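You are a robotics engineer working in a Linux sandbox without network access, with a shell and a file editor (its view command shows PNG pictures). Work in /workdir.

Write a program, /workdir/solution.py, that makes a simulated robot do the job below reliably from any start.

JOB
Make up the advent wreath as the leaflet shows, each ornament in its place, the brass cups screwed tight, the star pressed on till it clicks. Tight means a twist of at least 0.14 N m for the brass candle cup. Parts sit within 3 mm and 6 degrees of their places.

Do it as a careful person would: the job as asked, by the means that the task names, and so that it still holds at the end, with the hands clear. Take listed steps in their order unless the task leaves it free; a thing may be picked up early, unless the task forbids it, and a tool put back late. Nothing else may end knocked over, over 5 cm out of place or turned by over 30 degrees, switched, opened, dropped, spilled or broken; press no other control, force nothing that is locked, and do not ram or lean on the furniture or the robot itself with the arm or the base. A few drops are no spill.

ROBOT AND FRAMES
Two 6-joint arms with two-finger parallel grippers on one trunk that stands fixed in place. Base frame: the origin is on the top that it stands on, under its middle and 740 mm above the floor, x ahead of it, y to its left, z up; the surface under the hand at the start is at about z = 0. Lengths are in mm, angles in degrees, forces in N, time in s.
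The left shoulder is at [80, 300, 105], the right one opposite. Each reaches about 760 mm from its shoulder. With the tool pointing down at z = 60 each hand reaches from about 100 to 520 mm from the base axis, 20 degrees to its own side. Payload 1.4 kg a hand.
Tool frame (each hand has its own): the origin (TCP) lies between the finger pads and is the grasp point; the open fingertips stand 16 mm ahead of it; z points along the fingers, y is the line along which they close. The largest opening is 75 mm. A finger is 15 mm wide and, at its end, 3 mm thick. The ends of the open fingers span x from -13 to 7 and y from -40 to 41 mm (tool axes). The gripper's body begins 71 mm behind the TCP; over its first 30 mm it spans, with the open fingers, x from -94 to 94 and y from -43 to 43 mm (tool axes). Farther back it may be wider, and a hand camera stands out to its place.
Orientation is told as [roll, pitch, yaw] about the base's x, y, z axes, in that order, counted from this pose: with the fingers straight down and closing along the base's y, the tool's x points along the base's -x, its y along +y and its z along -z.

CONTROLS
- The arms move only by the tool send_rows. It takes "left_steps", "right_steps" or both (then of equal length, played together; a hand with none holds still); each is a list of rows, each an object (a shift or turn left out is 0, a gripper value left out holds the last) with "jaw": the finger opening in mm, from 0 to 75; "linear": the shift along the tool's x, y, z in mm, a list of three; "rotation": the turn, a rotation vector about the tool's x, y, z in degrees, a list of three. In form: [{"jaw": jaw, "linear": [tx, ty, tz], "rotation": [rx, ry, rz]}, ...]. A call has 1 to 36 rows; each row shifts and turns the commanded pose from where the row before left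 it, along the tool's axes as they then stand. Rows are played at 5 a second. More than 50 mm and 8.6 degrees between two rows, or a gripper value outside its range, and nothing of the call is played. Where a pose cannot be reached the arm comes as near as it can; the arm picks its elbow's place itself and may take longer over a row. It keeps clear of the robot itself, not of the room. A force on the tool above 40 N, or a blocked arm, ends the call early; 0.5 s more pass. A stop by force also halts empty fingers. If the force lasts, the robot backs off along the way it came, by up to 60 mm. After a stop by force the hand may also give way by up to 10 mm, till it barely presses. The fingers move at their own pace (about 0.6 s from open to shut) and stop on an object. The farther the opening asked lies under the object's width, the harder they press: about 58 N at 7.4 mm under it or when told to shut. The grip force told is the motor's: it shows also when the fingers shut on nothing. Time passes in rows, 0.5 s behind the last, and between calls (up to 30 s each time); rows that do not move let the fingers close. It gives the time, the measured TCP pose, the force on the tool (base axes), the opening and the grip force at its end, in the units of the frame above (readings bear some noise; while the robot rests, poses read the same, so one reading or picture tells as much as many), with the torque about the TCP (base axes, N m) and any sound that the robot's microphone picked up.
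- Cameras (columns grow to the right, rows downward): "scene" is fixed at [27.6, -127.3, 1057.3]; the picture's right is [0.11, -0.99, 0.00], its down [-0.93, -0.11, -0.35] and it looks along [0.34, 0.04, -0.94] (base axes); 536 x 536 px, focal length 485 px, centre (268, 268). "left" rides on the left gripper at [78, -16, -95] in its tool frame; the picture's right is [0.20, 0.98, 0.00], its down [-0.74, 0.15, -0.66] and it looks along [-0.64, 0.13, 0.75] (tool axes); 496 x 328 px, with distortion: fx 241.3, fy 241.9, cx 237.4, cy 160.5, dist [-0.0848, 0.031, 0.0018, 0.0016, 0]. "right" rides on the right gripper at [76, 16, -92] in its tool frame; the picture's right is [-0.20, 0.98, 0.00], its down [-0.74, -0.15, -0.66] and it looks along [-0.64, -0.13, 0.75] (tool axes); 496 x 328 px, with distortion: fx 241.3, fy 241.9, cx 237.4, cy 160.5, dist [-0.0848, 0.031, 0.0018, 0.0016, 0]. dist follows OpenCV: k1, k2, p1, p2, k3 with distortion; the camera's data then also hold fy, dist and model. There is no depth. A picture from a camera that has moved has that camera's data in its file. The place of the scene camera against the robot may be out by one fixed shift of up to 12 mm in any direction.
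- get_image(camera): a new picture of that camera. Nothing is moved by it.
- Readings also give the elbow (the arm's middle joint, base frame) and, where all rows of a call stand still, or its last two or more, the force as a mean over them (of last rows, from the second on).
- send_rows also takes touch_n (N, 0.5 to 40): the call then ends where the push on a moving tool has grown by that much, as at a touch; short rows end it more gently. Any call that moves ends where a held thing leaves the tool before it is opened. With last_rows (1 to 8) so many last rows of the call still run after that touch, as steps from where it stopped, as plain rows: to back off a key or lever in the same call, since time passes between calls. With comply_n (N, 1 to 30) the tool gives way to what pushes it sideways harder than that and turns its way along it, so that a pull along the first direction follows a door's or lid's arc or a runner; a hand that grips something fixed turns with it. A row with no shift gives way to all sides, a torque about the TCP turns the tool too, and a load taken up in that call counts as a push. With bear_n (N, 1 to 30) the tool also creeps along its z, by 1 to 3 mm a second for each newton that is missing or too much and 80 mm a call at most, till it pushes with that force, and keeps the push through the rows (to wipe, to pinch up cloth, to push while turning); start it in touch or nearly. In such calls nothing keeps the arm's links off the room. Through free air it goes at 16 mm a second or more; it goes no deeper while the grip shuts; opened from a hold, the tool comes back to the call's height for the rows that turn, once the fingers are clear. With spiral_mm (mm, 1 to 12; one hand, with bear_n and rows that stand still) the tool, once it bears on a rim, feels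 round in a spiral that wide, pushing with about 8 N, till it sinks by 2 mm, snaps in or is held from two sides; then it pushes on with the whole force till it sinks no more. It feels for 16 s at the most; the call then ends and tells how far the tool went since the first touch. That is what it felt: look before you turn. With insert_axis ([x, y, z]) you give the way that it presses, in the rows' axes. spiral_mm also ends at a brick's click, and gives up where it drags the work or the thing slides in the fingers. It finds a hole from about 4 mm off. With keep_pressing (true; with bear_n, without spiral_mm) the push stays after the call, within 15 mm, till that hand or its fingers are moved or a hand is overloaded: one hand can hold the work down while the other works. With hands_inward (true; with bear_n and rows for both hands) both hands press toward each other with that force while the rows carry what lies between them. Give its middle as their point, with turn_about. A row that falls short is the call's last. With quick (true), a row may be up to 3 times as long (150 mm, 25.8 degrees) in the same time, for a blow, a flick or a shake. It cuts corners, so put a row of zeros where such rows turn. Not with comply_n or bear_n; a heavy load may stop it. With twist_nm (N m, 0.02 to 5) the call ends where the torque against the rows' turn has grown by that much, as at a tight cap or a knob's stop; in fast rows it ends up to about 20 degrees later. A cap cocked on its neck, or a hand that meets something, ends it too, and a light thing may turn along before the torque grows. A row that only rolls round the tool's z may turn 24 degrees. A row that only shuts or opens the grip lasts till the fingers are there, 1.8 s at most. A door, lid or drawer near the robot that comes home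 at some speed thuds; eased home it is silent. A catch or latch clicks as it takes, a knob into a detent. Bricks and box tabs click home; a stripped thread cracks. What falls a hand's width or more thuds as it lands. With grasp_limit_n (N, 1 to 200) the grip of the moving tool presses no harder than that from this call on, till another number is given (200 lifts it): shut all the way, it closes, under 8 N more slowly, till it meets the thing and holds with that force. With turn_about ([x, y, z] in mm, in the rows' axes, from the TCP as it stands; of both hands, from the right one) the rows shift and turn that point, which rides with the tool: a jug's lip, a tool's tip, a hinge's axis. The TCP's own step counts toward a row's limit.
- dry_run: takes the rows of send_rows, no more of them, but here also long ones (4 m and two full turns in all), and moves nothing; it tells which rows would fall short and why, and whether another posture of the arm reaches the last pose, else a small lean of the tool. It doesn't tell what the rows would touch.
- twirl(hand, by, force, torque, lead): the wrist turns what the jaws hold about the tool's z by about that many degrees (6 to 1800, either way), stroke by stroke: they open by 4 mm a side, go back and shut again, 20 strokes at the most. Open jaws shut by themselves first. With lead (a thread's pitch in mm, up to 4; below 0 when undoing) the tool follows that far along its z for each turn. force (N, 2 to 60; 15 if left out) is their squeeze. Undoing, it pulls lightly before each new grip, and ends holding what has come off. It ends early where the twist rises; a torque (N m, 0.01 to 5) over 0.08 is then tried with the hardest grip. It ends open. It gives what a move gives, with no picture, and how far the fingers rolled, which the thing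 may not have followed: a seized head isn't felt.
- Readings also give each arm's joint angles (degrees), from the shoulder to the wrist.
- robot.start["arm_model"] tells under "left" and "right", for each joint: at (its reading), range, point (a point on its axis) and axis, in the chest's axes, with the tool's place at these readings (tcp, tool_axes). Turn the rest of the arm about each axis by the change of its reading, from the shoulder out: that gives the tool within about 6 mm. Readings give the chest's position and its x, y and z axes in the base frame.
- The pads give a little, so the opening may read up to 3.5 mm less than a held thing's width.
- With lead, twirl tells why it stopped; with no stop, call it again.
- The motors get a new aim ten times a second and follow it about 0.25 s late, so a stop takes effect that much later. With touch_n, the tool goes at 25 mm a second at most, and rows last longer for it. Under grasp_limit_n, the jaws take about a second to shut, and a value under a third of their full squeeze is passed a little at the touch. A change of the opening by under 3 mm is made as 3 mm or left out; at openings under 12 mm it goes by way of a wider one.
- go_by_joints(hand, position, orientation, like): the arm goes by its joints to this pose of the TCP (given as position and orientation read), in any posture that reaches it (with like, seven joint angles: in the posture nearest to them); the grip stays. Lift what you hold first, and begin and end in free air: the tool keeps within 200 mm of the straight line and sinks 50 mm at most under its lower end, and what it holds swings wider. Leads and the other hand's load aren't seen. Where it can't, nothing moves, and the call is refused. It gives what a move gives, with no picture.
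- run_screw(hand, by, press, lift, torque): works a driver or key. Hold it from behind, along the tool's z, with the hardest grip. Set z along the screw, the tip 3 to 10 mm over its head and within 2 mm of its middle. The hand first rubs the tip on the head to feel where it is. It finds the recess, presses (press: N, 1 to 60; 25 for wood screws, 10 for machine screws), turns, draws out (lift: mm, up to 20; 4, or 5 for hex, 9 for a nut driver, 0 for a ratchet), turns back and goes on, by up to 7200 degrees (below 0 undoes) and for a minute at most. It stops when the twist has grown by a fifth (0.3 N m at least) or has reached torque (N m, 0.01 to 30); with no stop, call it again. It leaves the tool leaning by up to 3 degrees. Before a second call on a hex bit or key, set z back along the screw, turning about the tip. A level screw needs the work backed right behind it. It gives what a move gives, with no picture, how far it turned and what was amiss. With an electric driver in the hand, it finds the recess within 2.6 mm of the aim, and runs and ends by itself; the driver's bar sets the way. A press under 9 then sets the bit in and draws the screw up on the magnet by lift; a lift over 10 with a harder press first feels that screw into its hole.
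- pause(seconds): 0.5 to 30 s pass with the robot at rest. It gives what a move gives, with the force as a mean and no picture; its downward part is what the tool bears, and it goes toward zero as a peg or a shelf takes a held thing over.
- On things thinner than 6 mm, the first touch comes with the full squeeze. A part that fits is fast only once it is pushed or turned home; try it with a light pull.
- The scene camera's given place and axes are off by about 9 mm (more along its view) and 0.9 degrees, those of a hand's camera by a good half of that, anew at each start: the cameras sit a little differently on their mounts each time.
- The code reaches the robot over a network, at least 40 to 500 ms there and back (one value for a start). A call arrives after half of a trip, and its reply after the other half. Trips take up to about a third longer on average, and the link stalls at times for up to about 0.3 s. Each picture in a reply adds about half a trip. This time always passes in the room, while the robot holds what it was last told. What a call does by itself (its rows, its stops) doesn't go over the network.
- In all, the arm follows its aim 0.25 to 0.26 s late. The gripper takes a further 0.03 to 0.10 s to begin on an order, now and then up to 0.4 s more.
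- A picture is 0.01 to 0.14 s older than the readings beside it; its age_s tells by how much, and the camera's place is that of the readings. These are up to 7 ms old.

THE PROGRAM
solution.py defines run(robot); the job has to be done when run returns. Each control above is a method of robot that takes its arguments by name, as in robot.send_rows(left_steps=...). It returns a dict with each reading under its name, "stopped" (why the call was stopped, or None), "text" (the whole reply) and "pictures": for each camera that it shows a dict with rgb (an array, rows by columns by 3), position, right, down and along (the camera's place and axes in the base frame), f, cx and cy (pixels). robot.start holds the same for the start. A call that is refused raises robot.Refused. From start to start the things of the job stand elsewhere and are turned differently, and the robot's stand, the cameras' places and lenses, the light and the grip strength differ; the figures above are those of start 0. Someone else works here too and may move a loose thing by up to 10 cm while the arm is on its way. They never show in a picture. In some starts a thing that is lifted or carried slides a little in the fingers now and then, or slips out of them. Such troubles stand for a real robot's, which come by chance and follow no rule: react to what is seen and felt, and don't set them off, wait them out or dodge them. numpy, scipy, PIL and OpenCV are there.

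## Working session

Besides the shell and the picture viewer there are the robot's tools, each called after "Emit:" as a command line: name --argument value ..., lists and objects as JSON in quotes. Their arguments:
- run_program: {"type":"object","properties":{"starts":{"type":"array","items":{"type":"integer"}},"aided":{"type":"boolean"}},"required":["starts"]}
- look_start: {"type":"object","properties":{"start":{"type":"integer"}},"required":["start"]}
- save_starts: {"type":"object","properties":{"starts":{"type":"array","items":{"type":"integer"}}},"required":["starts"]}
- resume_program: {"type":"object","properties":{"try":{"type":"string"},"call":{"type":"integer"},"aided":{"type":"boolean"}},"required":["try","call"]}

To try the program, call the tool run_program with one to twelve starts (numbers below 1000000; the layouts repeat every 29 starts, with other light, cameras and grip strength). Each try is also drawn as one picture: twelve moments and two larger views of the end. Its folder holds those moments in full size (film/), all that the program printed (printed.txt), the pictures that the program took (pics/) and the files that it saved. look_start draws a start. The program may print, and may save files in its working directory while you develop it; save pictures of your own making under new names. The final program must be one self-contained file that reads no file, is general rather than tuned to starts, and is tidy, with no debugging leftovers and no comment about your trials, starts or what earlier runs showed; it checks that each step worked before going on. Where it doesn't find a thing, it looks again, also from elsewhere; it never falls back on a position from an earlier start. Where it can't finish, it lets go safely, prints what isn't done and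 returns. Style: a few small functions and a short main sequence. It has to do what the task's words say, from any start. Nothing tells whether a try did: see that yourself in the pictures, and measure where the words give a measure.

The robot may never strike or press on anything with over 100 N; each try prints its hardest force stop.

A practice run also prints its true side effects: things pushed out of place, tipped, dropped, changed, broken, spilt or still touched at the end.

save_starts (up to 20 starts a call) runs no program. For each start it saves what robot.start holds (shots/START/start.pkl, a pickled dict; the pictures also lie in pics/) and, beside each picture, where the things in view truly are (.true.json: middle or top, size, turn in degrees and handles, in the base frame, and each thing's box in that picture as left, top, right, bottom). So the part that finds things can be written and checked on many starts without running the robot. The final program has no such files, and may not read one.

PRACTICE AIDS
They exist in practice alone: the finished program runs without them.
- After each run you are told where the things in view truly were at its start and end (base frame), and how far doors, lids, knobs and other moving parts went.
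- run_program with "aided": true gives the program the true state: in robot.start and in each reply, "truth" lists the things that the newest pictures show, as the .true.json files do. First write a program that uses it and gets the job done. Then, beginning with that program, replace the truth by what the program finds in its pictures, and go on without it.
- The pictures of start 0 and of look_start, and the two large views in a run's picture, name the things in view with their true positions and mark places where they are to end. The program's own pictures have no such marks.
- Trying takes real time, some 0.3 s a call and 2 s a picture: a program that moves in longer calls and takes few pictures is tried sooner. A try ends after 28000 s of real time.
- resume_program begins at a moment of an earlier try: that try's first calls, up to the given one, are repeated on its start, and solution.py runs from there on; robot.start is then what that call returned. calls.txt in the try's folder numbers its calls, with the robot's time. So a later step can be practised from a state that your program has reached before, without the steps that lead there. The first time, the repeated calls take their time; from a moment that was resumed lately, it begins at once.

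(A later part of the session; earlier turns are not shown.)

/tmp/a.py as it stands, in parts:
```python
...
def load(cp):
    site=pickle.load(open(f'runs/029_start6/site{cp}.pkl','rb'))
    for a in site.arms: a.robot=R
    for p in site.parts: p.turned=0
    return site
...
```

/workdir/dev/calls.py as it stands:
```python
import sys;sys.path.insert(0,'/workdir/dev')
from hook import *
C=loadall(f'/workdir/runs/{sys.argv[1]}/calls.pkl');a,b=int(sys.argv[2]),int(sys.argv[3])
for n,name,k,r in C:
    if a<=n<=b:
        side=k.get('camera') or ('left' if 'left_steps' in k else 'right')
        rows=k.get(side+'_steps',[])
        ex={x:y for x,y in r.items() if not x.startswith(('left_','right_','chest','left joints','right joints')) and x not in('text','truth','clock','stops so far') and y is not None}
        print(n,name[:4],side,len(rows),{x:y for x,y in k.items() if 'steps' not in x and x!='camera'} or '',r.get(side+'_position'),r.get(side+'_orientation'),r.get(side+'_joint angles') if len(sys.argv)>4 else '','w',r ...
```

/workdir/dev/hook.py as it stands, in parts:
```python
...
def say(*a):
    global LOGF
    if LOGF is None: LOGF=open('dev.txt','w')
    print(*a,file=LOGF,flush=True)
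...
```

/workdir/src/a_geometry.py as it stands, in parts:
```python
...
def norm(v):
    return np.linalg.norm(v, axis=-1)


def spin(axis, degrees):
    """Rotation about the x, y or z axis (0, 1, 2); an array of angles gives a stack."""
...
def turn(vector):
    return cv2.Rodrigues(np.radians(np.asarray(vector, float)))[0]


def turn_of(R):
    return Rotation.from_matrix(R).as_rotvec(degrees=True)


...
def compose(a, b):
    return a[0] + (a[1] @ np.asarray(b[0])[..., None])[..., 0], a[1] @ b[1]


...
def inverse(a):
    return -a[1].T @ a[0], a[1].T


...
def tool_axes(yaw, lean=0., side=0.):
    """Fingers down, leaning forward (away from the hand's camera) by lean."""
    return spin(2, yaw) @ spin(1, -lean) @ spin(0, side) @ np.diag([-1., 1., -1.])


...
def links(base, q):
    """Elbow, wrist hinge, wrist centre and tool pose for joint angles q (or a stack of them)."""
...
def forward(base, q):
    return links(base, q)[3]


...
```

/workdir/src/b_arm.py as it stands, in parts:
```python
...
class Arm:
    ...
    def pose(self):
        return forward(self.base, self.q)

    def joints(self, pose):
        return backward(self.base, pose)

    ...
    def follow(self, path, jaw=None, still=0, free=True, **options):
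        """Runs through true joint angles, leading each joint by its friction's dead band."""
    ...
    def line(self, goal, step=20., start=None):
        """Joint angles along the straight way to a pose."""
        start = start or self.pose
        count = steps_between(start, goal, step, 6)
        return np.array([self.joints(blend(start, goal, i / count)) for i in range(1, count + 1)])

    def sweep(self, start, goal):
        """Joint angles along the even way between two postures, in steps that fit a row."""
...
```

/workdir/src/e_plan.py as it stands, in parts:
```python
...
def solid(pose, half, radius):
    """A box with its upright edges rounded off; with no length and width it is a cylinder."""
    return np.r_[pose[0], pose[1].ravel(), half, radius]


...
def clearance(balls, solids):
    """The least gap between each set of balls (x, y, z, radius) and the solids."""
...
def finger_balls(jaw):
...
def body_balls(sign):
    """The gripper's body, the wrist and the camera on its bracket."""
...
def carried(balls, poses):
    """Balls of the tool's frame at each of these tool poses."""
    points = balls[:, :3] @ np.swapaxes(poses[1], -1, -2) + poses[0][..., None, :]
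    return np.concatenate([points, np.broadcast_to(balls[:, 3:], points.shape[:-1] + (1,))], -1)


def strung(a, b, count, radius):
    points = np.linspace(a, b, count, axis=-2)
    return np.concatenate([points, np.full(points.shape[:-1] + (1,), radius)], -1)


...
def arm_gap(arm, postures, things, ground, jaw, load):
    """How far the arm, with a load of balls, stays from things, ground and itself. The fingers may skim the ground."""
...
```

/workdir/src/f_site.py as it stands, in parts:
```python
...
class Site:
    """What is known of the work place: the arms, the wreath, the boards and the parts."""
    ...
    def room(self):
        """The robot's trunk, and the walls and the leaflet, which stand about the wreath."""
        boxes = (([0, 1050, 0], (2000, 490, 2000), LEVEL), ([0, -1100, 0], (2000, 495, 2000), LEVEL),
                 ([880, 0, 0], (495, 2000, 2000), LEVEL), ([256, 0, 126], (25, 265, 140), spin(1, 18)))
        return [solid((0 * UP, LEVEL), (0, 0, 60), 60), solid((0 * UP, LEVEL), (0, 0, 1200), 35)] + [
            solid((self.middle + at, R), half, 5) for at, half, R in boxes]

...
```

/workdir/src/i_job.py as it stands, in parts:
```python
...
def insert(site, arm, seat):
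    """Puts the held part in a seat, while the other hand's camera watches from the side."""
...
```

```bash
cd /workdir; cat > solution.py <<'E'
import sys;sys.path.insert(0,'/workdir/dev')
from hook import *
from i_job import *
def run(robot):
    site=Site(robot);arm=site.arms[0]
    for a in site.arms: a.follow(np.vstack([up := a.line((a.pose[0] + 70 * UP, tool_axes(0, 20))), a.sweep(up[-1], HOME)]), jaw=46)
    out=[];rng=np.random.default_rng(1)
    def rows(poses,arm):
        c=arm.command;r=[]
        for p in poses:
            s,R=compose(inverse(c),p);r.append({"linear":s.round(1).tolist(),"rotation":turn_of(R).round(2).tolist()});c=compose(c,(r[-1]['linear'],turn(r[-1]['rotation'])))
        return r
    N=40000
    b,r,z=rng.uniform([-100,60,10],[100,200,150],(N,3)).T
    P=arm.root*[1,1,0]+spin(2,b)[:,:,0]*r[:,None]+z[:,None]*UP
    T=(P,tool_axes(b+rng.uniform(-150,150,N),rng.uniform(-45,45,N),rng.uniform(-15,15,N)))
    Q=arm.joints(T);ok=(arm.room(Q)>3)&(norm(forward(arm.base,Q)[0]-P)<1);Q=Q[ok]
    far=np.array([solid((np.array([5000.,0,0]),LEVEL),(1,1,1),1)])
    g=arm_gap(arm,Q[:6000],far,far,46,np.zeros((0,4)));Q=Q[:6000][(g>-5)&(g<60)]
    say(len(Q))
    for i,q in enumerate(Q[:900]):
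        path=np.linspace(arm.q,q,7)[1:]
        try: rep=robot.dry_run(left_steps=rows(zip(*forward(arm.read_base,path)),arm))
        except robot.Refused as e: say('ref',e);continue
        out.append((path,rep['text']))
        if i<12: say(q.round(),rep['text'][:400])
    pickle.dump(out,open('dry.pkl','wb'))
E
echo
```

```text
(no output)
```

Emit:
run_program --starts '[27]' --aided true

```text
start 27: the program ran to its end; ended at 63 s after 902 calls; force stops 0; side effects: none; picture: runs/031_start27/film.png
truly, at the start (base frame, mm): wreath base middle [261.0, 87.0, 21.0], turned -88.0 degrees; red advent candle middle [305.0, 435.0, 58.0], turned -90.0 degrees; red advent candle middle [305.0, 385.0, 58.0], turned -90.0 degrees; red advent candle middle [305.0, 335.0, 58.0], turned -90.0 degrees; red advent candle middle [305.0, 285.0, 58.0], turned -90.0 degrees; gold bauble pick middle [225.0, -125.0, 36.0], turned -90.0 degrees; pine cone pick middle [275.0, -353.0, 31.0], turned 118.0 degrees; blue bauble pick middle [357.0, -230.0, 28.0], turned -45.0 degrees; tall wooden fir middle [383.0, -300.0, 57.0], turned -149.0 degrees; brass candle cup middle [156.0, 507.0, 15.0], turned -43.0 degrees; brass candle cup middle [376.0, 269.0, 15.0], turned 133.0 degrees; tree star middle [412.0, -184.0, 6.0], turned -88.0 degrees; candle board middle [265.0, 360.0, 13.0], turned -90.0 degrees; trimmings board middle [265.0, -200.0, 13.0], turned -90.0 degrees; advent wreath leaflet middle [533.0, 80.0, 133.0], turned -90.0 degrees
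truly, at the end (base frame, mm): wreath base middle [261.0, 87.0, 21.0], turned -88.0 degrees; red advent candle middle [305.0, 435.0, 58.0], turned -90.0 degrees; red advent candle middle [305.0, 385.0, 58.0], turned -90.0 degrees; red advent candle middle [305.0, 335.0, 58.0], turned -90.0 degrees; red advent candle middle [305.0, 285.0, 58.0], turned -90.0 degrees; pink rose pick middle [224.0, -226.0, 33.0], turned -90.0 degrees; gold bauble pick middle [225.0, -125.0, 36.0], turned -90.0 degrees; pine cone pick middle [275.0, -353.0, 31.0], turned 118.0 degrees; blue bauble pick middle [357.0, -230.0, 28.0], turned -45.0 degrees; tall wooden fir middle [383.0, -300.0, 57.0], turned -149.0 degrees; brass candle cup middle [156.0, 507.0, 15.0], turned -43.0 degrees; brass candle cup middle [225.0, 506.0, 15.0], turned -148.0 degrees; brass candle cup middle [376.0, 269.0, 15.0], turned 133.0 degrees; tree star middle [412.0, -184.0, 6.0], turned -88.0 degrees; candle board middle [265.0, 360.0, 13.0], turned -90.0 degrees; trimmings board middle [265.0, -200.0, 13.0], turned -90.0 degrees
```

```bash
cd /workdir; head -c 3000 runs/031_start27/dev.txt; python - <<'E'
import pickle,collections,re
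D=pickle.load(open('runs/031_start27/dry.pkl','rb'))
print(collections.Counter(re.sub(r'[-\d.]+','#',t)[:150] for p,t in D).most_common(8))
E
```

```text
3425
[112.   7. 128.  81.   9. -17.] left hand would fall short: row 6 (row 6: the arm would meet the robot's body; short by 22.0 mm and 13.0 degrees; no clear posture reaches the last pose from here)
[107. -36. 141.  76.  15. -54.] every row is in reach
[-63. -32. 129.  82.   5.  28.] every row is in reach
[ 68. -34. 139.  70.  -8.  95.] every row is in reach
[-69. -12. 131.  76.   5. -57.] every row is in reach
[-53. -38. 133.  78.  15. -74.] every row is in reach
[  2. -45. 134.  79.  15.  97.] every row is in reach
[ 71. -37. 141.  77.  -2.  33.] left hand would fall short: row 6 (row 6: the arm would meet the robot's body; short by 29.0 mm and 4.0 degrees; no clear posture reaches the last pose from here)
[-58.   2. 134.  68. -12.  39.] every row is in reach
[-37.  -2. 125.  74. -11.  32.] every row is in reach
[-97. -39. 147.  71. -22. -55.] left hand would fall short: row 6 (row 6: the arm would meet the robot's body; short by 26.0 mm and 5.0 degrees; no clear posture reaches the last pose from here)
[-73. -29. 137.  78. -12.  40.] every row is in reach
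[('every row is in reach', 652), ("left hand would fall short: row # (row #: the arm would meet the robot's body; short by # mm and # degrees; no clear posture reaches the last pose fro", 238), ("left hand would fall short: row #, # (row #: the arm would meet the robot's body; short by # mm and # degrees; no clear posture reaches the last pose ", 9), ("left hand would fall short: row # (row #: the arm would meet the robot's body; short by # mm and # degrees; another posture of the arm reaches the las", 1)]
```

```bash
cd /workdir; cat > dev/own0.py <<'E'
import sys;sys.path.insert(0,'/workdir/dev')
from hook import *
from i_job import *
D=pickle.load(open('runs/031_start27/dry.pkl','rb'))
Q=np.array([p[-1] for p,t in D]);bad=np.array(['short' in t for p,t in D])
base=np.array([60.,300,105]),LEVEL
elbow,hinge,wrist,tools=links(base,Q)
root=base[0]
F=carried(finger_balls(46),tools);B=carried(body_balls(1),tools)
groups={'fing':F,'body':B[:,:24],'wrist':B[:,24:27],'cam':B[:,27:28],'brk':B[:,28:]}
far=np.array([solid((np.array([5000.,0,0]),LEVEL),(1,1,1),1)])
class A: pass
a=A();a.base=base;a.root=root;a.sign=1
g=arm_gap(a,Q,far,far,46,np.zeros((0,4)))
for lo in range(-5,60,5): m=(g>=lo)&(g<lo+5);print(lo,m.sum(),bad[m].sum())
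col=np.array([rod(root*[1,1,0],root-10*UP,48)])
feat={}
for k,b in groups.items():
    feat[k+'-col']=clearance(b,col)
    up=strung(np.broadcast_to(root,elbow.shape),elbow,14,38)
    feat[k+'-up']=(norm(b[:,:,None,:3]-up[:,None,:,:3]).min(-1)-b[...,3]-38).min(-1)
    feat[k+'-trunk']=clearance(b,np.array([solid((0*UP,LEVEL),(0,0,60),60)]))
for k,f in feat.items(): print(k,'ok min',np.sort(f[~bad])[:4].round(), 'explains',(f[bad]<np.sort(f[~bad])[1]).sum(),'of',bad.sum())
E
python dev/own0.py
```

```text
-5 66 50
0 69 48
5 77 42
10 64 28
15 62 16
20 78 21
25 71 12
30 71 9
35 65 5
40 60 1
45 69 5
50 80 8
55 68 3
fing-col ok min [ 5.  6.  8. 11.] explains 56 of 248
fing-up ok min [26. 26. 26. 29.] explains 92 of 248
fing-trunk ok min [14. 35. 40. 41.] explains 3 of 248
body-col ok min [ 4.  8. 11. 11.] explains 40 of 248
body-up ok min [19. 20. 24. 27.] explains 40 of 248
body-trunk ok min [-9.  1. 28. 29.] explains 2 of 248
wrist-col ok min [ 8. 11. 14. 16.] explains 38 of 248
wrist-up ok min [23. 25. 27. 28.] explains 53 of 248
wrist-trunk ok min [63. 68. 71. 75.] explains 3 of 248
cam-col ok min [ 8. 13. 17. 18.] explains 17 of 248
cam-up ok min [22. 23. 28. 30.] explains 17 of 248
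cam-trunk ok min [ 90. 112. 116. 116.] explains 11 of 248
brk-col ok min [-3. -3. -2. -2.] explains 4 of 248
brk-up ok min [-5. -4. -4. -2.] explains 5 of 248
brk-trunk ok min [17. 25. 47. 52.] explains 4 of 248
```

```bash
cd /workdir; cat >> dev/own0.py <<'E'
print()
pts={f'tool{x,y,z}':put(tools and (tools[0][:,None],tools[1]),np.array([[x,y,z]],float)) if 0 else tools[0]+tools[1]@np.array([x,y,z],float) for x in range(-100,111,10) for y in range(-60,61,10) for z in range(-200,30,10)}
pts['hinge']=hinge;pts['wrist']=wrist;pts['elbow']=elbow
for s in(.25,.5,.75):pts[f'fore{s}']=elbow+(hinge-elbow)*s
names=list(pts);P=np.array([pts[n] for n in names],np.float32)
def prims():
    for h in(20,40,60,80,105,130,160,190):
        for x in(40,60,80): yield f'col{h},{x}',lambda P,h=h,x=x:np.sqrt((P[...,0]-x)**2+(P[...,1]-300)**2+np.maximum(P[...,2]-h,0)**2)
    for h in(60,105,200,1200): yield f'trunk{h}',lambda P,h=h:np.sqrt((P[...,0])**2+(P[...,1])**2+np.maximum(P[...,2]-h,0)**2)
    for h in(20,60,105): 
        for x in(0,60):yield f'beam{h},{x}',lambda P,h=h,x=x:np.sqrt((P[...,0]-x)**2+np.maximum(P[...,1]-300,0)**2+np.maximum(P[...,2]-h,0)**2)
    sh=root+spin(2,Q[:,0])@[20,0,0]
    def seg(P):
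        d=elbow-sh;t=np.clip(((P-sh)*d).sum(-1)/264**2,0,1);return norm(P-sh-t[...,None]*d)
    yield 'upper',seg
M={k:f(P).astype(np.float32) for k,f in prims()}
left=bad.copy()
for _ in range(7):
    best=(0,)
    for k,d in M.items():
        th=np.sort(d[:,~bad],axis=1)[:,1];c=(d[:,left]<th[:,None]).sum(1);i=c.argmax()
        if c[i]>best[0]: best=c[i],k,names[i],th[i],d[i]<th[i]
    print(best[:4],left.sum());left&=~best[4]
E
python dev/own0.py | tail -8
```

```text
(np.int64(86), 'col80,40', 'tool(-20, -10, -60)', np.float32(126.51727)) 248
(np.int64(33), 'col130,60', 'tool(-40, 0, -60)', np.float32(114.83565)) 162
(np.int64(28), 'beam20,60', 'tool(-20, 20, -80)', np.float32(96.3145)) 129
(np.int64(16), 'col80,40', 'tool(10, 60, -60)', np.float32(74.43023)) 101
(np.int64(14), 'upper', 'tool(80, -30, -120)', np.float32(56.265522)) 85
(np.int64(8), 'col60,40', 'tool(-100, 0, -50)', np.float32(127.2538)) 71
(np.int64(7), 'col60,60', 'tool(110, -20, -20)', np.float32(47.54808)) 63
```

View /workdir/runs/030_start27/film.png

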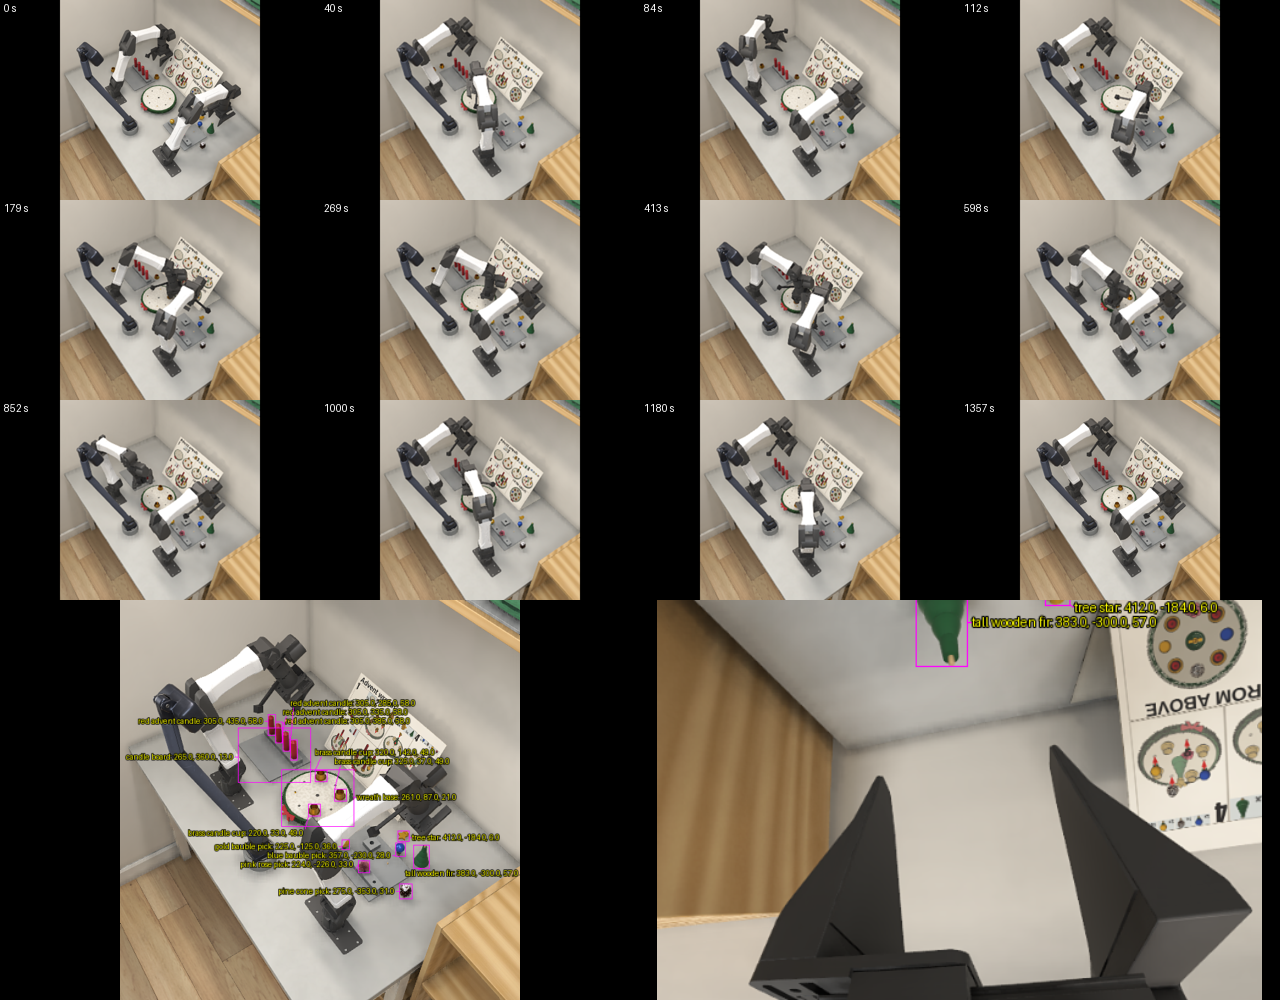

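```bash
cd /workdir; cat > dev/own1.py <<'E'
import sys;sys.path.insert(0,'/workdir/dev')
from hook import *
from i_job import *
from scipy.optimize import differential_evolution as de
D=pickle.load(open('runs/031_start27/dry.pkl','rb'))
Q=np.array([p[-1] for p,t in D]);bad=np.array(['short' in t for p,t in D])
base=np.array([60.,300,105]),LEVEL
elbow,hinge,wrist,tools=links(base,Q);root=base[0]
H=np.concatenate([carried(finger_balls(46)[::3],tools),carried(body_balls(1),tools)],1)
up=strung(np.broadcast_to(root,elbow.shape),elbow,7,0)
du=(norm(H[:,:,None,:3]-up[:,None,:,:3]).min(-1)-H[...,3]).min(-1)
def gap(x):
    S=np.array([solid((np.array([x[0],300,0]),LEVEL),(x[1],x[2],x[3]),x[4]),solid((np.array([60,300,0]),LEVEL),(0,0,x[5]),x[6]),solid((0*UP,LEVEL),(0,0,x[8]),x[9])])
    return np.minimum(clearance(H,S),du-x[7])
def cost(x):
    g=gap(x);return np.log1p(np.exp(np.where(bad,g,-g)/3)).mean()
r=de(cost,[(0,100),(0,100),(0,160),(0,140),(0,60),(50,200),(20,100),(20,80),(50,300),(20,120)],popsize=6,maxiter=70,seed=0,polish=False)
print(r.x,r.fun);g=gap(r.x)
for lo in range(-30,40,5): m=(g>=lo)&(g<lo+5);print(lo,m.sum(),bad[m].sum())
print((g>=40).sum(),bad[g>=40].sum())
for i in np.flatnonzero(bad&(g>12)): print(g[i].round(),Q[i].round(),tools[0][i].round(),D[i][1][70:130])
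E
OMP_NUM_THREADS=1 python dev/own1.py
```

```text
[ 60.8    1.69  67.08  63.88  42.26 113.23  61.8   37.47 262.67  39.5 ] 0.21362405741365093
-30 13 13
-25 19 19
-20 24 23
-15 41 36
-10 56 48
-5 85 53
0 60 27
5 81 8
10 68 4
15 58 0
20 57 0
25 77 0
30 57 0
35 49 0
138 0
12.0 [102. -47. 145.  71.  17. -90.] [123. 435.  91.] 's body; short by 3.0 mm and 2.0 degrees; no clear posture r
```

```bash
cd /workdir; grep -c "other arm" runs/030_*/dev.txt | tr '\n' ' '; cat > dev/seg.sh <<'E'
#!/bin/bash
# seg.sh START FROM TO : log lines between two call numbers
grep -v -E "^\[[0-9]+\] found|^    twist|\{'stops so far[^,]*, the hardest at [0-9]+ N'\}|wreath \[" /workdir/runs/$1/dev.txt | awk -v a=$2 -v b=$3 '{if(match($0,/^\[[0-9]+\]/)){n=substr($0,2,RLENGTH-2)+0} else if($1=="#"){n=$2+0}; if(n>=a&&n<=b)print}' | sed -E 's/ +/ /g; s/ t \[[^]]*\]//' | cut -c1-${W:-175}
E
chmod +x dev/seg.sh; dev/seg.sh 030_start2 45 130; grep -n -E "take star|insert star" runs/030_start2/dev.txt | head -3
```

```text
runs/030_start0/dev.txt:0 runs/030_start1/dev.txt:0 runs/030_start14/dev.txt:0 runs/030_start17/dev.txt:0 runs/030_start2/dev.txt:0 runs/030_start22/dev.txt:0 runs/030_start23/dev.txt:0 runs/030_start24/dev.txt:0 runs/030_start25/dev.txt:1 runs/030_start27/dev.txt:0 runs/030_start5/dev.txt:0 runs/030_start8/dev.txt:0 [74] take cup right [154.95 187.54 -0.84] 0 grip 0 spare 19 lean 18
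[76] seen [ 1.61 -0.25 0.97] 0 1.0 1.0 | err [-0. 1. 0.] tilt 0 foot 0.0 yaw -152.0
 # 79 right f [0.5, -0.3, 0.4] w 25.5 {'stopped': 'stopped in row 1 (right hand): the held thing left the tool; the commanded pose is now the measur
[81] held [-1.88 -0.2 -1.92] 1.1 1.0 25.5 | err [-0. 1. 1.] tilt 0 foot 28.0 yaw -154.0
[83] insert cup 7 right [ 34. 8. 104. 51. 1. 3.] watched True
[85] obs [-2.97 -2.37 26.84] tilt 2.2 held [ 1.23 0.38 -1.36] fix [0.2 0.78 1.01] [0.67 0.07 0.27] [4, 6] like 0.98 | err [-1. -0. -0.] tilt 1 foot 64.0 yaw 175.0
[92] obs [-0.04 0. 0.83] tilt 1.5 held [0.2 0.36 0.08] fix [-0.2 0.35 0.3 ] [0.65 0.18 0.19] [3, 5] like 0.99 | err [-0. -0. 1.] tilt 0 foot 38.0 yaw 175.0
[97] stands cup 7 [0.13 0.16 0.52] tilt 0.6 fix 1.5 like 0.99 | err [-1. -0. 1.] tilt 0 foot 38.0 yaw 175.0
[98] screw right 5.0 204
[100] stands cup 7 [-0.62 1.01 -0.6 ] tilt 3.9 fix 0.7 like 1.00 | err [-0. 0. -1.] tilt 0 foot 38.0 yaw 175.0
[103] stroke 204 [0.13 0.84 0.66] 0.1 [5.1, 3.2, 1.2] False | err [-0. 0. -1.] tilt 0 foot 38.0 yaw -31.0
114:[508] take star right [ 391.86 -448.61   19.39] 116 grip 3 spare 12 lean 96
```

```bash
cd /workdir; python dev/calls.py 030_start2 77 81; python dev/calls.py 030_start5 217 222; dev/seg.sh 030_start5 195 225; grep "other arm" runs/030_start25/dev.txt | cut -c1-260
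```

```text
77 send right 4  [156.1, 185.9, 38.9] [1.9, -17.5, 60.9]  w 46.0 f [-0.1, 4.7, 1.2] 
78 send right 5  [157.9, 186.7, 34.8] [2.0, -17.9, 61.1]  w 46.0 f [1.2, 10.2, 1.5] 
79 send right 2 {'grasp_limit_n': 40} [158.6, 186.0, 34.7] [2.0, -17.7, 61.0]  w 25.5 f [0.5, -0.3, 0.4] {'stopped': 'stopped in row 1 (right hand): the held thing left the tool; the commanded pose is now the measured one', 'stopped in row 1 (right hand)': 'the held thing left the tool; the commanded pose is now the measured one'}
80 send right 4  [159.4, 183.8, 62.4] [1.9, -17.3, 61.0]  w 25.5 f [-1.6, -2.1, -1.9] 
81 get_ right 0  None None  w None f None {'taken': ''}
217 send left 18  [269.0, -131.7, 111.8] [-4.1, -21.9, 15.1]  w 41.8 f [-2.1, 6.1, -2.1] 
218 get_ left 0  None None  w None f None {'taken': ''}
219 send left 5  [267.4, -131.3, 72.8] [-3.4, -21.4, 14.7]  w 41.8 f [3.0, -6.0, 1.3] 
220 send left 2 {'grasp_limit_n': 40} [267.3, -131.1, 72.9] [-3.3, -21.6, 14.6]  w 36.8 f [1.6, -3.6, 0.0] 
221 send left 1  [265.7, -131.3, 76.9] [-3.7, -21.5, 14.9]  w 25.8 f [-0.3, 1.3, -1.0] {'stopped': 'stopped in row 1 (left hand): the held thing left the tool; the commanded pose is now the measured one', 'stopped in row 1 (left hand)': 'the held thing left the tool; the commanded pose is now the measured one'}
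222 send left 1  [267.2, -130.5, 76.9] [-3.7, -21.5, 15.1]  w 25.8 f [1.6, -1.1, -0.2] 
[196] obs [-2.35 0.22 2.59] tilt 0.3 held [ 0.11 -0.06 -0.09] fix [-0.07 0.13 1.06] [3] like 1.00 | err [-0. -2. -0.] tilt 1 foot 41.0 yaw -79.0
[198] obs [-1.37 -2.37 19.95] tilt 1.3 held [-0.29 0.11 0.39] fix [-0.61 0.22 0.4 ] [3] like 0.98 | err [ 0. -2. -1.] tilt 2 foot 58.0 yaw -79.0
[204] obs [0.83 1.91 2.64] tilt 0.2 held [ 0.12 -0.09 -0.39] fix [-1.24 -0.24 0.52] [3] like 1.00 | err [-0. -2. -0.] tilt 1 foot 40.0 yaw -79.0
[206] obs [ 1.42 1.2 17.46] tilt 0.8 held [-0.09 0.16 0.33] fix [-0.93 0.05 0.36] [2] like 0.97 | err [ 0. -1. -1.] tilt 2 foot 56.0 yaw -79.0
[212] obs [ 1.01 -1.54 -0.54] tilt 1.7 held [-0.39 -0.01 0.06] fix [-0.88 0.12 0.53] [3] like 1.00 | err [-0. -2. -1.] tilt 0 foot 38.0 yaw -79.0
[216] stands cup 5 [-0.01 0.01 1.16] tilt 0.2 fix 1.3 like 0.99 | err [-1. -1. 1.] tilt 0 foot 38.0 yaw -79.0
[216] screw left 20.0 150
[218] stands cup 5 [-0.06 -0.08 0.67] tilt 0.3 fix 0.8 like 0.99 | err [-1. -1. 1.] tilt 0 foot 38.0 yaw -79.0
[220] TROUBLE [('cup', 5)] the fingers closed to 36.8 mm instead of 26
 # 221 left f [-0.3, 1.3, -1.0] w 25.8 {'stopped': 'stopped in row 1 (left hand): the held thing left the tool; the commanded pose is now the measure
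   # 890 left f [2.1, 0.0, 2.0] t [-0.01, 0.03, 0.06] w 74.9 {'left hand out of reach, approached as far as the arm can': 'row 16 (row 16: the arm would meet the other arm
```

```bash
cd /workdir; dev/seg.sh 030_start2 505 700
```

```text
[506] stands fir 8 [-1.13 0. -0.99] tilt 0.5 fix 1.3 like 0.90 | err [-1. -1. -1.] tilt 0 foot 17.0 yaw -137.0
checkpoint 507 clock 1179.1 cpu 53
[508] take star right [ 391.86 -448.61 19.39] 116 grip 3 spare 12 lean 96
[510] seen [-1.79 0.89 1.09] 115 0.96 1.0 | err [-2. -0. 1.] tilt 114 foot -3.0 yaw -2.0
[515] held [ 3.42 1.33 -3.45] 12.6 0.97 30.0 | err [-0. 1. 4.] tilt 114 foot 21.0 yaw -15.0
[515] TROUBLE [('star', 8)] the star cannot be put there as it is held
[522] TROUBLE [('star', 8)] the star cannot be put there as it is held
[528] TROUBLE [('star', 8)] the star cannot be put there as it is held
[534] TROUBLE [('star', 8)] the star cannot be put there as it is held
[540] TROUBLE [('star', 8)] the star cannot be put there as it is held
Traceback (most recent call last):
 File "/workdir/src/i_job.py", line 427, in run
 work(site)
 ~~~~^^^^^^
 File "/workdir/src/i_job.py", line 406, in work
 regroup(site, start_over=count % 2 == 0)
 ~~~~~~~^^^^^^^^^^^^^^^^^^^^^^^^^^^^^^^^^
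 File "/workdir/src/i_job.py", line 393, in regroup
 clear_hands(site) if start_over else withdraw(site)
 ~~~~~~~~~~~^^^^^^
 File "/workdir/src/i_job.py", line 388, in clear_hands
 put_away(site, arm)
 ~~~~~~~~^^^^^^^^^^^
 File "/workdir/src/i_job.py", line 381, in put_away
 put_down(site, arm, max(places, key=lambda place: easiest_turn(site, arm, place)[0] + 5 * (round(place.tilt) in KINDS[kind].stable)))
 ~~~~~~~~^^^^^^^^^^^^^^^^^^^^^^^^^^^^^^^^^^^^^^^^^^^^^^^^^^^^^^^^^^^^^^^^^^^^^^^^^^^^^^^^^^^^^^^^^^^^^^^^^^^^^^^^^^^^^^^^^^^^^^^^^^^^^
 File "/workdir/src/i_job.py", line 83, in put_down
 part, pose = arm.load, carry(site, arm, place)
 ~~~~~^^^^^^^^^^^^^^^^^^
 File "/workdir/src/i_job.py", line 77, in carry
 raise Trouble(f"the {place.kind} cannot be put there as it is held")
a_geometry.Trouble: the star cannot be put there as it is held

During handling of the above exception, another exception occurred:

Traceback (most recent call last):
 File "solution.py", line 5, in run
 try: i_job.run(rob:=Rob(robot))
 ~~~~~~~~~^^^^^^^^^^^^^^^^^
 File "/workdir/src/i_job.py", line 431, in run
 clear_hands(site)
 ~~~~~~~~~~~^^^^^^
 File "/workdir/src/i_job.py", line 388, in clear_hands
 put_away(site, arm)
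 ~~~~~~~~^^^^^^^^^^^
 File "/workdir/src/i_job.py", line 381, in put_away
 put_down(site, arm, max(places, key=lambda place: easiest_turn(site, arm, place)[0] + 5 * (round(place.tilt) in KINDS[kind].stable)))
 ~~~~~~~~^^^^^^^^^^^^^^^^^^^^^^^^^^^^^^^^^^^^^^^^^^^^^^^^^^^^^^^^^^^^^^^^^^^^^^^^^^^^^^^^^^^^^^^^^^^^^^^^^^^^^^^^^^^^^^^^^^^^^^^^^^^^^
 File "/workdir/src/i_job.py", line 83, in put_down
 part, pose = arm.load, carry(site, arm, place)
 ~~~~~^^^^^^^^^^^^^^^^^^
 File "/workdir/src/i_job.py", line 77, in carry
 raise Trouble(f"the {place.kind} cannot be put there as it is held")
a_geometry.Trouble: the star cannot be put there as it is held

VERDICT ['candle1 off 141 z 8.0 tilt 0 yaw 9.0', 'candle3 off 160 z 8.0 tilt 0 yaw 9.0', 'candle5 off 256 z 8.0 tilt 0 yaw 9.0', 'candle7 off 245 z 8.0 tilt 0 yaw 9.0', 'star8
```

```bash
cd /workdir; cat > dev/st0.py <<'E'
import re,glob,sys,collections,numpy as np
np.set_printoptions(precision=1,suppress=True,linewidth=200)
S=collections.defaultdict(list)
for f in glob.glob(f'/workdir/runs/{sys.argv[1]}*/dev.txt'):
    cur=None
    for l in open(f):
        if m:=re.match(r'\[\d+\] take (\w+) (\w+) \[.*\] (\d+) grip (\d) spare (\S+) lean (\S+)',l): cur=(m[1],int(m[3])>20,m[4])
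        elif cur and (m:=re.match(r'\[\d+\]   held \[(.*?)\] (\S+) (\S+) (\S+)',l)):
            S[cur].append([*map(float,m[1].split()),float(m[2]),float(m[3]),float(m[4])]);cur=None
for k,v in sorted(S.items()):
    v=np.array(v);print(k,len(v),'med',np.median(v,0),'min',v.min(0),'max',v.max(0))
E
python dev/st0.py 030
```

```text
('blue', False, '0') 6 med [-3.1 -2.1 -1.4  3.3  0.9 28.8] min [-4.2 -3.2 -2.1  0.9  0.9 28.8] max [ 1.7  1.8  0.   5.1  0.9 28.9]
('blue', True, '0') 3 med [ 0.9 -0.  -2.6  1.9  0.9 29. ] min [-0.2 -1.5 -4.4  0.9  0.9 29. ] max [ 3.3  0.2 -0.2  6.1  0.9 29. ]
('candle', False, '0') 26 med [-2.1  0.1 -1.7  0.8  0.9 19.9] min [-4.8 -0.7 -4.1  0.1  0.8 19.7] max [ 2.1  1.   2.2  3.1  1.  20.2]
('cone', False, '0') 5 med [-0.5 -1.1  0.1  2.4  0.9 32.8] min [-4.2 -4.9 -1.   0.8  0.8 30. ] max [ 0.7 -0.5  0.6  6.1  0.9 33.3]
('cone', True, '0') 3 med [-1.5  0.1 -0.5  0.3  0.8 32.5] min [-1.6 -0.1 -2.9  0.   0.7 32.5] max [ 0.3  0.3  0.1  2.   0.9 33.8]
('cup', False, '0') 39 med [-1.   0.2 -1.5  0.8  1.  25.8] min [-4.5 -0.8 -3.4  0.1  1.  25.2] max [ 1.3  0.7  0.1  2.   1.  26.2]
('cup', True, '0') 7 med [ 0.3  0.  -1.2  2.7  1.  25.8] min [-2.9 -1.4 -2.1  0.7  1.  25. ] max [ 7.7  0.3  7.3  4.2  1.  26.2]
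('fir', False, '0') 9 med [-0.3 -2.6 -0.4  2.   0.9 20.5] min [-3.4 -6.4 -1.8  1.2  0.9 19.8] max [ 2.5 -0.1  0.2  4.4  0.9 21.4]
('fir', True, '1') 2 med [ 2.9  1.1 -0.1  3.5  0.7 34. ] min [ 1.1 -0.2 -2.6  2.8  0.6 31.9] max [ 4.7  2.5  2.4  4.3  0.9 36.2]
('gold', False, '0') 7 med [-1.3 -0.3 -1.8  0.9  1.  28.8] min [-3.1 -4.6 -2.6  0.4  0.8 28.7] max [-0.9  1.  -0.7  5.5  1.  28.9]
('rose', False, '0') 7 med [-1.9 -1.  -0.7  1.3  0.9 33.5] min [-4.5 -3.5 -3.3  1.1  0.7 32.2] max [ 0.   1.6 -0.4  5.   0.9 36.6]
('star', False, '1') 1 med [ 1.9 -0.2 -0.8  1.   1.  33. ] min [ 1.9 -0.2 -0.8  1.   1.  33. ] max [ 1.9 -0.2 -0.8  1.   1.  33. ]
('star', True, '1') 10 med [-0.1  0.2 -1.3  1.6  1.  33. ] min [-2.2 -1.3 -2.1  0.8  1.  33. ] max [ 1.   1.4  0.1  6.   1.  33.1]
('star', True, '3') 2 med [ 1.9  0.4 -2.9  7.4  1.  31.2] min [ 0.4 -0.5 -3.5  2.3  1.  30. ] max [ 3.4  1.3 -2.3 12.6  1.  32.4]
```

```bash
cd /workdir; for s in 8 14; do echo == $s; n=$(grep -m1 "take star" runs/030_start$s/dev.txt | sed -E 's/^\[([0-9]+).*/\1/'); W=165 dev/seg.sh 030_start$s $n $((n+130)) | head -32; done
```

```text
== 8
[627] take star right [ 316.15 -468.27 17.85] 113 grip 1 spare 10 lean 114
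[629] seen [-0.86 0.36 2.07] 108 1.0 1.0 | err [-6. -1. 3.] tilt 110 foot -7.0 yaw 29.0
[634] held [-2.2 0.51 -2.15] 1.7 1.0 33.1 | err [-7. 1. 5.] tilt 110 foot 23.0 yaw 29.0
[635] put down star [ 269.72 -545.77 8.3 ] 97
[636] held [ 0.24 0.06 -0.08] 0.3 0.97 33.1 | err [-3. 2. 4.] tilt 97 foot 23.0 yaw -60.0
[641] take star right [ 269.72 -545.77 8.3 ] 97 grip 1 spare 12 lean 78
[643] seen [-7.19 0.48 1.06] 94 0.98 1.0 | err [-7. -1. 1.] tilt 97 foot -3.0 yaw -60.0
[648] held [ 0. 1.44 -0.49] 3.9 0.99 33.1 | err [-8. -0. 3.] tilt 97 foot 26.0 yaw -63.0
[651] insert star 8 right [ 62. -16. 136. -3. 61. 19.] watched True
[653] obs [ 4.09 -1.62 30.85] tilt 2.6 held [-0.16 -0. 0.71] fix [-0.38 -0.28 0.42] [-0.02 -1.37 -1.32] [0, 2] like 0.94 | err [-1. 0. -0.] tilt 1 foot 153.0 yaw 92.
[660] obs [-1.76 0.83 6.96] tilt 1.0 held [ 0.12 -0.08 -0.27] fix [ 0.46 0.02 -0.03] [ 0.15 -0.41 -1.68] [0, 2] like 0.98 | err [-2. -0. 0.] tilt 3 foot 130.0 yaw 90
[663] obs [ 2.88 3.42 21.58] tilt 1.2 held [-0.06 0.01 0.3 ] fix [-0.74 0. 0.15] [ 0.02 -0.25 -1.74] [0, 2] like 0.99 | err [-1. -0. 1.] tilt 3 foot 144.0 yaw 90.0
[670] obs [-0.22 1.27 7.05] tilt 2.1 held [-0.19 0.03 0.3 ] fix [ 0.24 0.07 -0.18] [ 0.14 0.23 -2.2 ] [0, 2] like 0.97 | err [-2. 0. 0.] tilt 3 foot 129.0 yaw 89.0
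[673] obs [ 0.22 1.5 21.3 ] tilt 1.8 held [-0.07 -0.04 0.14] fix [-0.25 -0.05 0.37] [ 0.07 0.45 -2.18] [0, 2] like 0.97 | err [-1. 0. 1.] tilt 3 foot 143.0 yaw 89.0
[680] obs [-1.14 2.35 7.25] tilt 1.5 held [ 0.02 0.04 -0.19] fix [ 0.32 0.04 -0.43] [ 0.19 0.79 -2.58] [0, 2] like 0.97 | err [-2. 0. 1.] tilt 4 foot 129.0 yaw 89.0
[683] obs [ 1.92 4.8 25.58] tilt 1.6 held [ 0.44 0.05 -0.63] fix [-0.38 -0.41 0.7 ] [ 0.21 0.75 -2.78] [0, 2] like 0.97 | err [-1. 0. -0.] tilt 4 foot 148.0 yaw 89.0
[689] obs [-1.94 0.58 1.71] tilt 0.8 held [ 0.57 0.17 -0.97] fix [ 0.69 -1.08 0. ] [ 0.23 1.16 -2.88] [0, 2] like 0.81 | err [-3. 0. -1.] tilt 3 foot 125.0 yaw 89.0
[693] obs [-1.95 0.06 -0.83] tilt 0.8 held [ 0.35 0.05 -0.54] fix [-0.36 -1.01 -0.68] [ 0.4 1.14 -2.81] [0, 2] like 0.76 | err [-3. 1. -0.] tilt 3 foot 123.0 yaw 89.
[698] stands star 8 [0.99 0.34 0.46] tilt 2.4 fix 3.4 like 0.97 | err [-0. -0. 1.] tilt 0 foot 123.0 yaw 89.0
[699] press right 11.661717251925527 0.18553427113852194 20.0
[701] stands star 8 [-0.81 -2.72 3.05] tilt 1.3 fix 1.1 like 0.97 | err [-1. -3. 3.] tilt 0 foot 123.0 yaw 89.0
[701] TROUBLE [('star', 8)] the star does not stand in its seat
[725] stands fir 8 [-0.49 0.3 -1.07] tilt 0.3 fix 0.2 like 0.92 | err [-1. 0. -1.] tilt 0 foot 17.0 yaw -55.0
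[725] stands star 8 [-0.54 0.1 -0.22] tilt 0.8 fix 0.4 like 0.98 | err [-1. 0. 0.] tilt 0 foot 123.0 yaw 89.0
[725] askew 2.863820164563805
[755] press right 12.947981976701046 2.8662798952913846 20.0
[757] stands star 8 [-0.95 -2.36 2.13] tilt 0.2 fix 0.6 like 0.98 | err [-1. -3. 3.] tilt 0 foot 123.0 yaw 89.0
== 14
[456] take star right [ 504.17 -159.46 9.08] 90 grip 1 spare 14 lean 72
[458] seen [ 0.64 0.23 -0.27] 83 0.97 1.0 | err [2. 0. 3.] tilt 97 foot -3.0 yaw -149.0
[463] held [ 1.02 -0.36 -1.54] 6.0 0.98 33.0 | err [1. 1. 1.] tilt 97 foot 23.0 yaw -149.0
[465] insert star 8 right [ 45. 8. 119. -22. -34. -5.] watched True
[467] obs [-5.25 -0.85 26.28] tilt 1.1 held [ 0.44 -0.14 -0.74] fix [0.95 0.73 0.23] [ 0.18 -0.04 -0.5 ] [0, 2] like 0.97 | err [-0. -3. 0.] tilt 7 foot 148.0 yaw 17
[474] obs [-0.82 -2.45 1.38] tilt 0.7 held [ 0.33 -0.02 -0.65] fix [0.47 2.56 0.04] [ 0.35 0.02 -0.07] [0, 2] like 0.82 | err [-3. -4. -0.] tilt 6 foot 124.0 yaw 167
[478] obs [-1.29 -3.13 0.1 ] tilt 0.5 held [ 0.02 0.01 -0.09] fix [-0.05 2.9 -0.5 ] [ 0.42 0.1 -0.03] [0, 2] like 0.79 | err [-2. -5. -0.] tilt 6 foot 122.0 yaw 166.
[483] stands star 8 [-0.31 1.01 0.28] tilt 2.5 fix 1.5 like 0.99 | err [-1. 0. 1.] tilt 0 foot 123.0 yaw 165.0
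[484] press left -51.94614760018176 -77.47527720774602 50.0
[484] TROUBLE [('star', 8)] no hand can get at the star
[507] stands star 8 [ 0.32 -0.23 0.11] tilt 0.7 fix 0.1 like 0.99 | err [-0. -0. 1.] tilt 0 foot 123.0 yaw 165.0
[507] askew -74.95470175982909
[507] stands fir 8 [-0.21 -0.43 -0.85] tilt 0.2 fix 0.0 like 0.88 | err [-0. -0. -0.] tilt 0 foot 17.0 yaw -164.0
[537] press left 11.91176408727041 -74.955998927517 25.000000000000004
[539] stands star 8 [-2.72 0.32 2.84] tilt 0.5 fix 1.1 like 0.95 | err [-3. 0. 3.] tilt 0 foot 123.0 yaw 165.0
[539] TROUBLE [('star', 8)] the star does not stand in its seat
[562] stands star 8 [ 0.13 -0.55 -0.17] tilt 0.3 fix 0.2 like 0.99 | err [-0. -0. 0.] tilt 0 foot 123.0 yaw 165.0
[562] askew -75.16039292673466
[562] stands fir 8 [-0.48 -0.41 -0.73] tilt 0.3 fix 0.1 like 0.90 | err [-1. -0. -0.] tilt 0 foot 17.0 yaw -164.0
```

```bash
cd /workdir; for s in 5 17 25; do echo == $s; n=$(grep -m1 "take star" runs/030_start$s/dev.txt | sed -E 's/^\[([0-9]+).*/\1/'); W=300 dev/seg.sh 030_start$s $n $((n+100)) | sed -E 's/held \[[^]]*\] fix \[[^]]*\]( \[[^]]*\.[^]]*\])?//' | cut -c1-130 | head -27; done
```

```text
== 5
[522] take star right [ 460.54 -247.37 12.52] 87 grip 1 spare 8 lean -66
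[524] seen [-1.92 0.43 0.48] 90 0.99 1.0 | err [-3. -0. 2.] tilt 90 foot 5.0 yaw -84.0
[529] held [0.65 0.92 0.02] 1.6 0.97 33.1 | err [-1. -0. 2.] tilt 90 foot 34.0 yaw -83.0
[531] insert star 8 right [ 11. 13. 110. 62. -66. 87.] watched True
[533] obs [-0.22 0.47 28.61] tilt 0.5  [0, 2] like 0.98 | err [-1. 0. -0.] tilt 0 foot 151.0 yaw -170.0
[540] obs [-1.67 4.49 2.46] tilt 0.2  [1, 2] like 0.98 | err [-1. 0. 0.] tilt 0 foot 124.0 yaw -171.0
[543] obs [-0.15 1.62 17.43] tilt 0.8  [1, 2] like 0.99 | err [-0. 0. -1.] tilt 1 foot 140.0 yaw -171.0
[550] obs [-0.23 2.6 8.28] tilt 1.2  [1, 2] like 0.98 | err [-0. 1. -1.] tilt 3 foot 129.0 yaw -171.0
[553] obs [ 0.8 -1.17 21.71] tilt 1.7  [0, 2] like 0.98 | err [-0. 0. -1.] tilt 3 foot 144.0 yaw -171.0
[560] obs [-2.25 6.08 2.56] tilt 1.0  [1, 2] like 0.98 | err [-1. 0. -1.] tilt 1 foot 123.0 yaw -171.0
[563] obs [-0.03 2.68 14.37] tilt 0.9  [0, 2] like 0.98 | err [-1. -1. -1.] tilt 1 foot 137.0 yaw -171.0
[569] obs [0.06 2.32 8.15] tilt 1.3  [1, 2] like 0.98 | err [-1. 0. -1.] tilt 3 foot 130.0 yaw -171.0
[572] obs [ 2.52 0.05 21.64] tilt 1.1  [0, 2] like 0.97 | err [-1. -0. -1.] tilt 3 foot 144.0 yaw -171.0
[579] obs [-2.78 1.74 7.81] tilt 1.4  [1, 2] like 0.97 | err [-1. -0. -1.] tilt 3 foot 130.0 yaw -171.0
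[582] obs [-1.31 1.29 21.4 ] tilt 1.1  [0, 2] like 0.98 | err [-1. 0. -1.] tilt 3 foot 144.0 yaw -171.0
[587] obs [-1.69 3.42 7.9 ] tilt 1.5  [0, 2] like 0.98 | err [-1. 0. -0.] tilt 3 foot 130.0 yaw -170.0
[590] obs [-0.53 3.53 22.49] tilt 1.8  [0, 2] like 0.99 | err [-1. 0. -1.] tilt 3 foot 145.0 yaw -170.0
[597] obs [-1.67 3.11 8.35] tilt 0.8  [1, 2] like 0.97 | err [-1. 0. -0.] tilt 2 foot 130.0 yaw -170.0
[598] TROUBLE [('star', 8)] the star does not go into its seat
[608] insert star 8 right [ 11. 13. 110. 64. -66. 87.] watched True
[610] obs [-1.77 0.46 30.27] tilt 0.9  [0, 2] like 0.82 | err [-1. -1. 0.] tilt 1 foot 153.0 yaw -170.0
[617] obs [-0.57 2.04 3.61] tilt 0.2  [1, 2] like 0.97 | err [-1. -0. 0.] tilt 1 foot 126.0 yaw -170.0
[621] obs [-0.79 5.19 1.83] tilt 0.8  [1, 2] like 0.98 | err [-1. 0. 1.] tilt 0 foot 123.0 yaw -170.0
== 17
[668] take star right [ 525.89 -480.55 8.66] 97 grip 3 spare 5 lean -72
[670] seen [-0.65 -0.08 2.08] 97 0.99 1.0 | err [1. 1. 3.] tilt 97 foot -3.0 yaw 164.0
[673] TROUBLE [('star', 8)] the fingers closed to 14.0 mm instead of 33
[696] stands fir 8 [-0.7 -0.38 -0.97] tilt 0.1 fix 0.0 like 0.86 | err [-1. 0. -1.] tilt 0 foot 17.0 yaw -169.0
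[726] take star right [ 542.19 -469.5 10.18] 100 grip 1 spare 7 lean -72
[728] seen [-1.25 0.32 1.6 ] 97 0.99 1.0 | err [0. 1. 3.] tilt 97 foot -3.0 yaw -160.0
[733] held [ 0.06 -0.02 0.14] 0.9 0.97 33.1 | err [1. 2. 3.] tilt 97 foot 30.0 yaw -161.0
[735] insert star 8 right [ 2. 6. 123. 45. -71. 97.] watched True
[737] obs [-4.73 -0.89 25.65] tilt 0.3  [0, 2] like 0.99 | err [-1. 1. 0.] tilt 0 foot 148.0 yaw 177.0
[744] obs [-5.07 2.65 8.1 ] tilt 0.7  [0, 2] like 0.98 | err [-1. 1. 0.] tilt 2 foot 130.0 yaw 179.0
[747] obs [-6.78 -0.12 20.37] tilt 1.9  [0, 2] like 0.99 | err [-0. 0. -0.] tilt 2 foot 142.0 yaw 179.0
[754] obs [-2.31 4.25 8. ] tilt 1.9  [0, 2] like 0.97 | err [-1. 1. 0.] tilt 2 foot 130.0 yaw 179.0
[757] obs [-2.47 1.7 22.94] tilt 2.4  [0, 2] like 0.99 | err [-1. 0. 1.] tilt 2 foot 145.0 yaw 179.0
[764] obs [-0.79 3.74 2.09] tilt 0.6  [0, 2] like 0.98 | err [-1. 1. -0.] tilt 1 foot 123.0 yaw 179.0
[767] obs [ 0.33 1.86 15.08] tilt 1.5  [0, 2] like 0.98 | err [-1. 1. 1.] tilt 1 foot 137.0 yaw 179.0
== 25
[564] take star right [ 470.2 -193.09 4.67] 80 grip 1 spare 8 lean -66
[566] seen [-4.2 -3.15 11.15] 0 0.69 0.83 | err [-6. -7. 14.] tilt 97 foot -3.0 yaw 128.0
[567] take star right [ 452.92 -206.72 1.71] 0 grip 0 spare 9 lean 24
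[569] seen [ 4.25 -0.48 -11.61] 98 0.47 0.73 | err [-3. -8. 1.] tilt 97 foot -3.0 yaw 128.0
[570] take star right [ 465.48 -192.58 9.59] 98 grip 2 spare 6 lean -90
[572] seen [-0.02 4.69 0.44] 112 0.78 0.82 | err [-3. -3. 1.] tilt 97 foot -3.0 yaw 128.0
[575] TROUBLE [('star', 8)] the fingers closed to 8.3 mm instead of 33
[598] stands fir 8 [-0.15 -0.49 -0.8 ] tilt 0.4 fix 0.0 like 0.90 | err [-1. 0. -0.] tilt 0 foot 17.0 yaw -115.0
[628] take star right [ 464.46 -199.22 9.95] 96 grip 1 spare 11 lean 120
[630] seen [-0.99 -0.44 1.22] 96 1.0 1.0 | err [2. 0. 3.] tilt 97 foot -3.0 yaw 110.0
[635] held [-0.3 0.23 -1.39] 0.8 0.99 33.0 | err [ 0. -1. 3.] tilt 97 foot 25.0 yaw 110.0
[636] put down star [163.39 -27.06 8.3 ] 97
[637] held [ 0.34 0.13 -0.5 ] 0.1 0.96 33.0 | err [ 2. -4. 2.] tilt 97 foot 22.0 yaw -149.0
[642] take star right [163.39 -27.06 8.3 ] 97 grip 1 spare 12 lean 84
[644] seen [-1.74 -0.37 0.37] 94 0.99 1.0 | err [-1. -2. 1.] tilt 97 foot -3.0 yaw -150.0
[649] held [-0.33 0.31 -1.32] 1.0 0.99 33.0 | err [-0. -2. 1.] tilt 97 foot 26.0 yaw -150.0
[651] insert star 8 right [ 40. 7. 125. -35. -48. -5.] watched True
[653] obs [-2.06 -2.36 30.73] tilt 0.4  [0, 2] like 0.95 | err [-3. -1. -0.] tilt 3 foot 153.0 yaw 176.0
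[660] obs [-1.67 -5.54 1.88] tilt 0.7  [0, 2] like 0.76 | err [-4. -7. -1.] tilt 3 foot 125.0 yaw 176.0
[663] obs [-0.2 0.07 17.71] tilt 0.6  [0, 2] like 0.91 | err [-2. -2. 0.] tilt 3 foot 140.0 yaw 176.0
```

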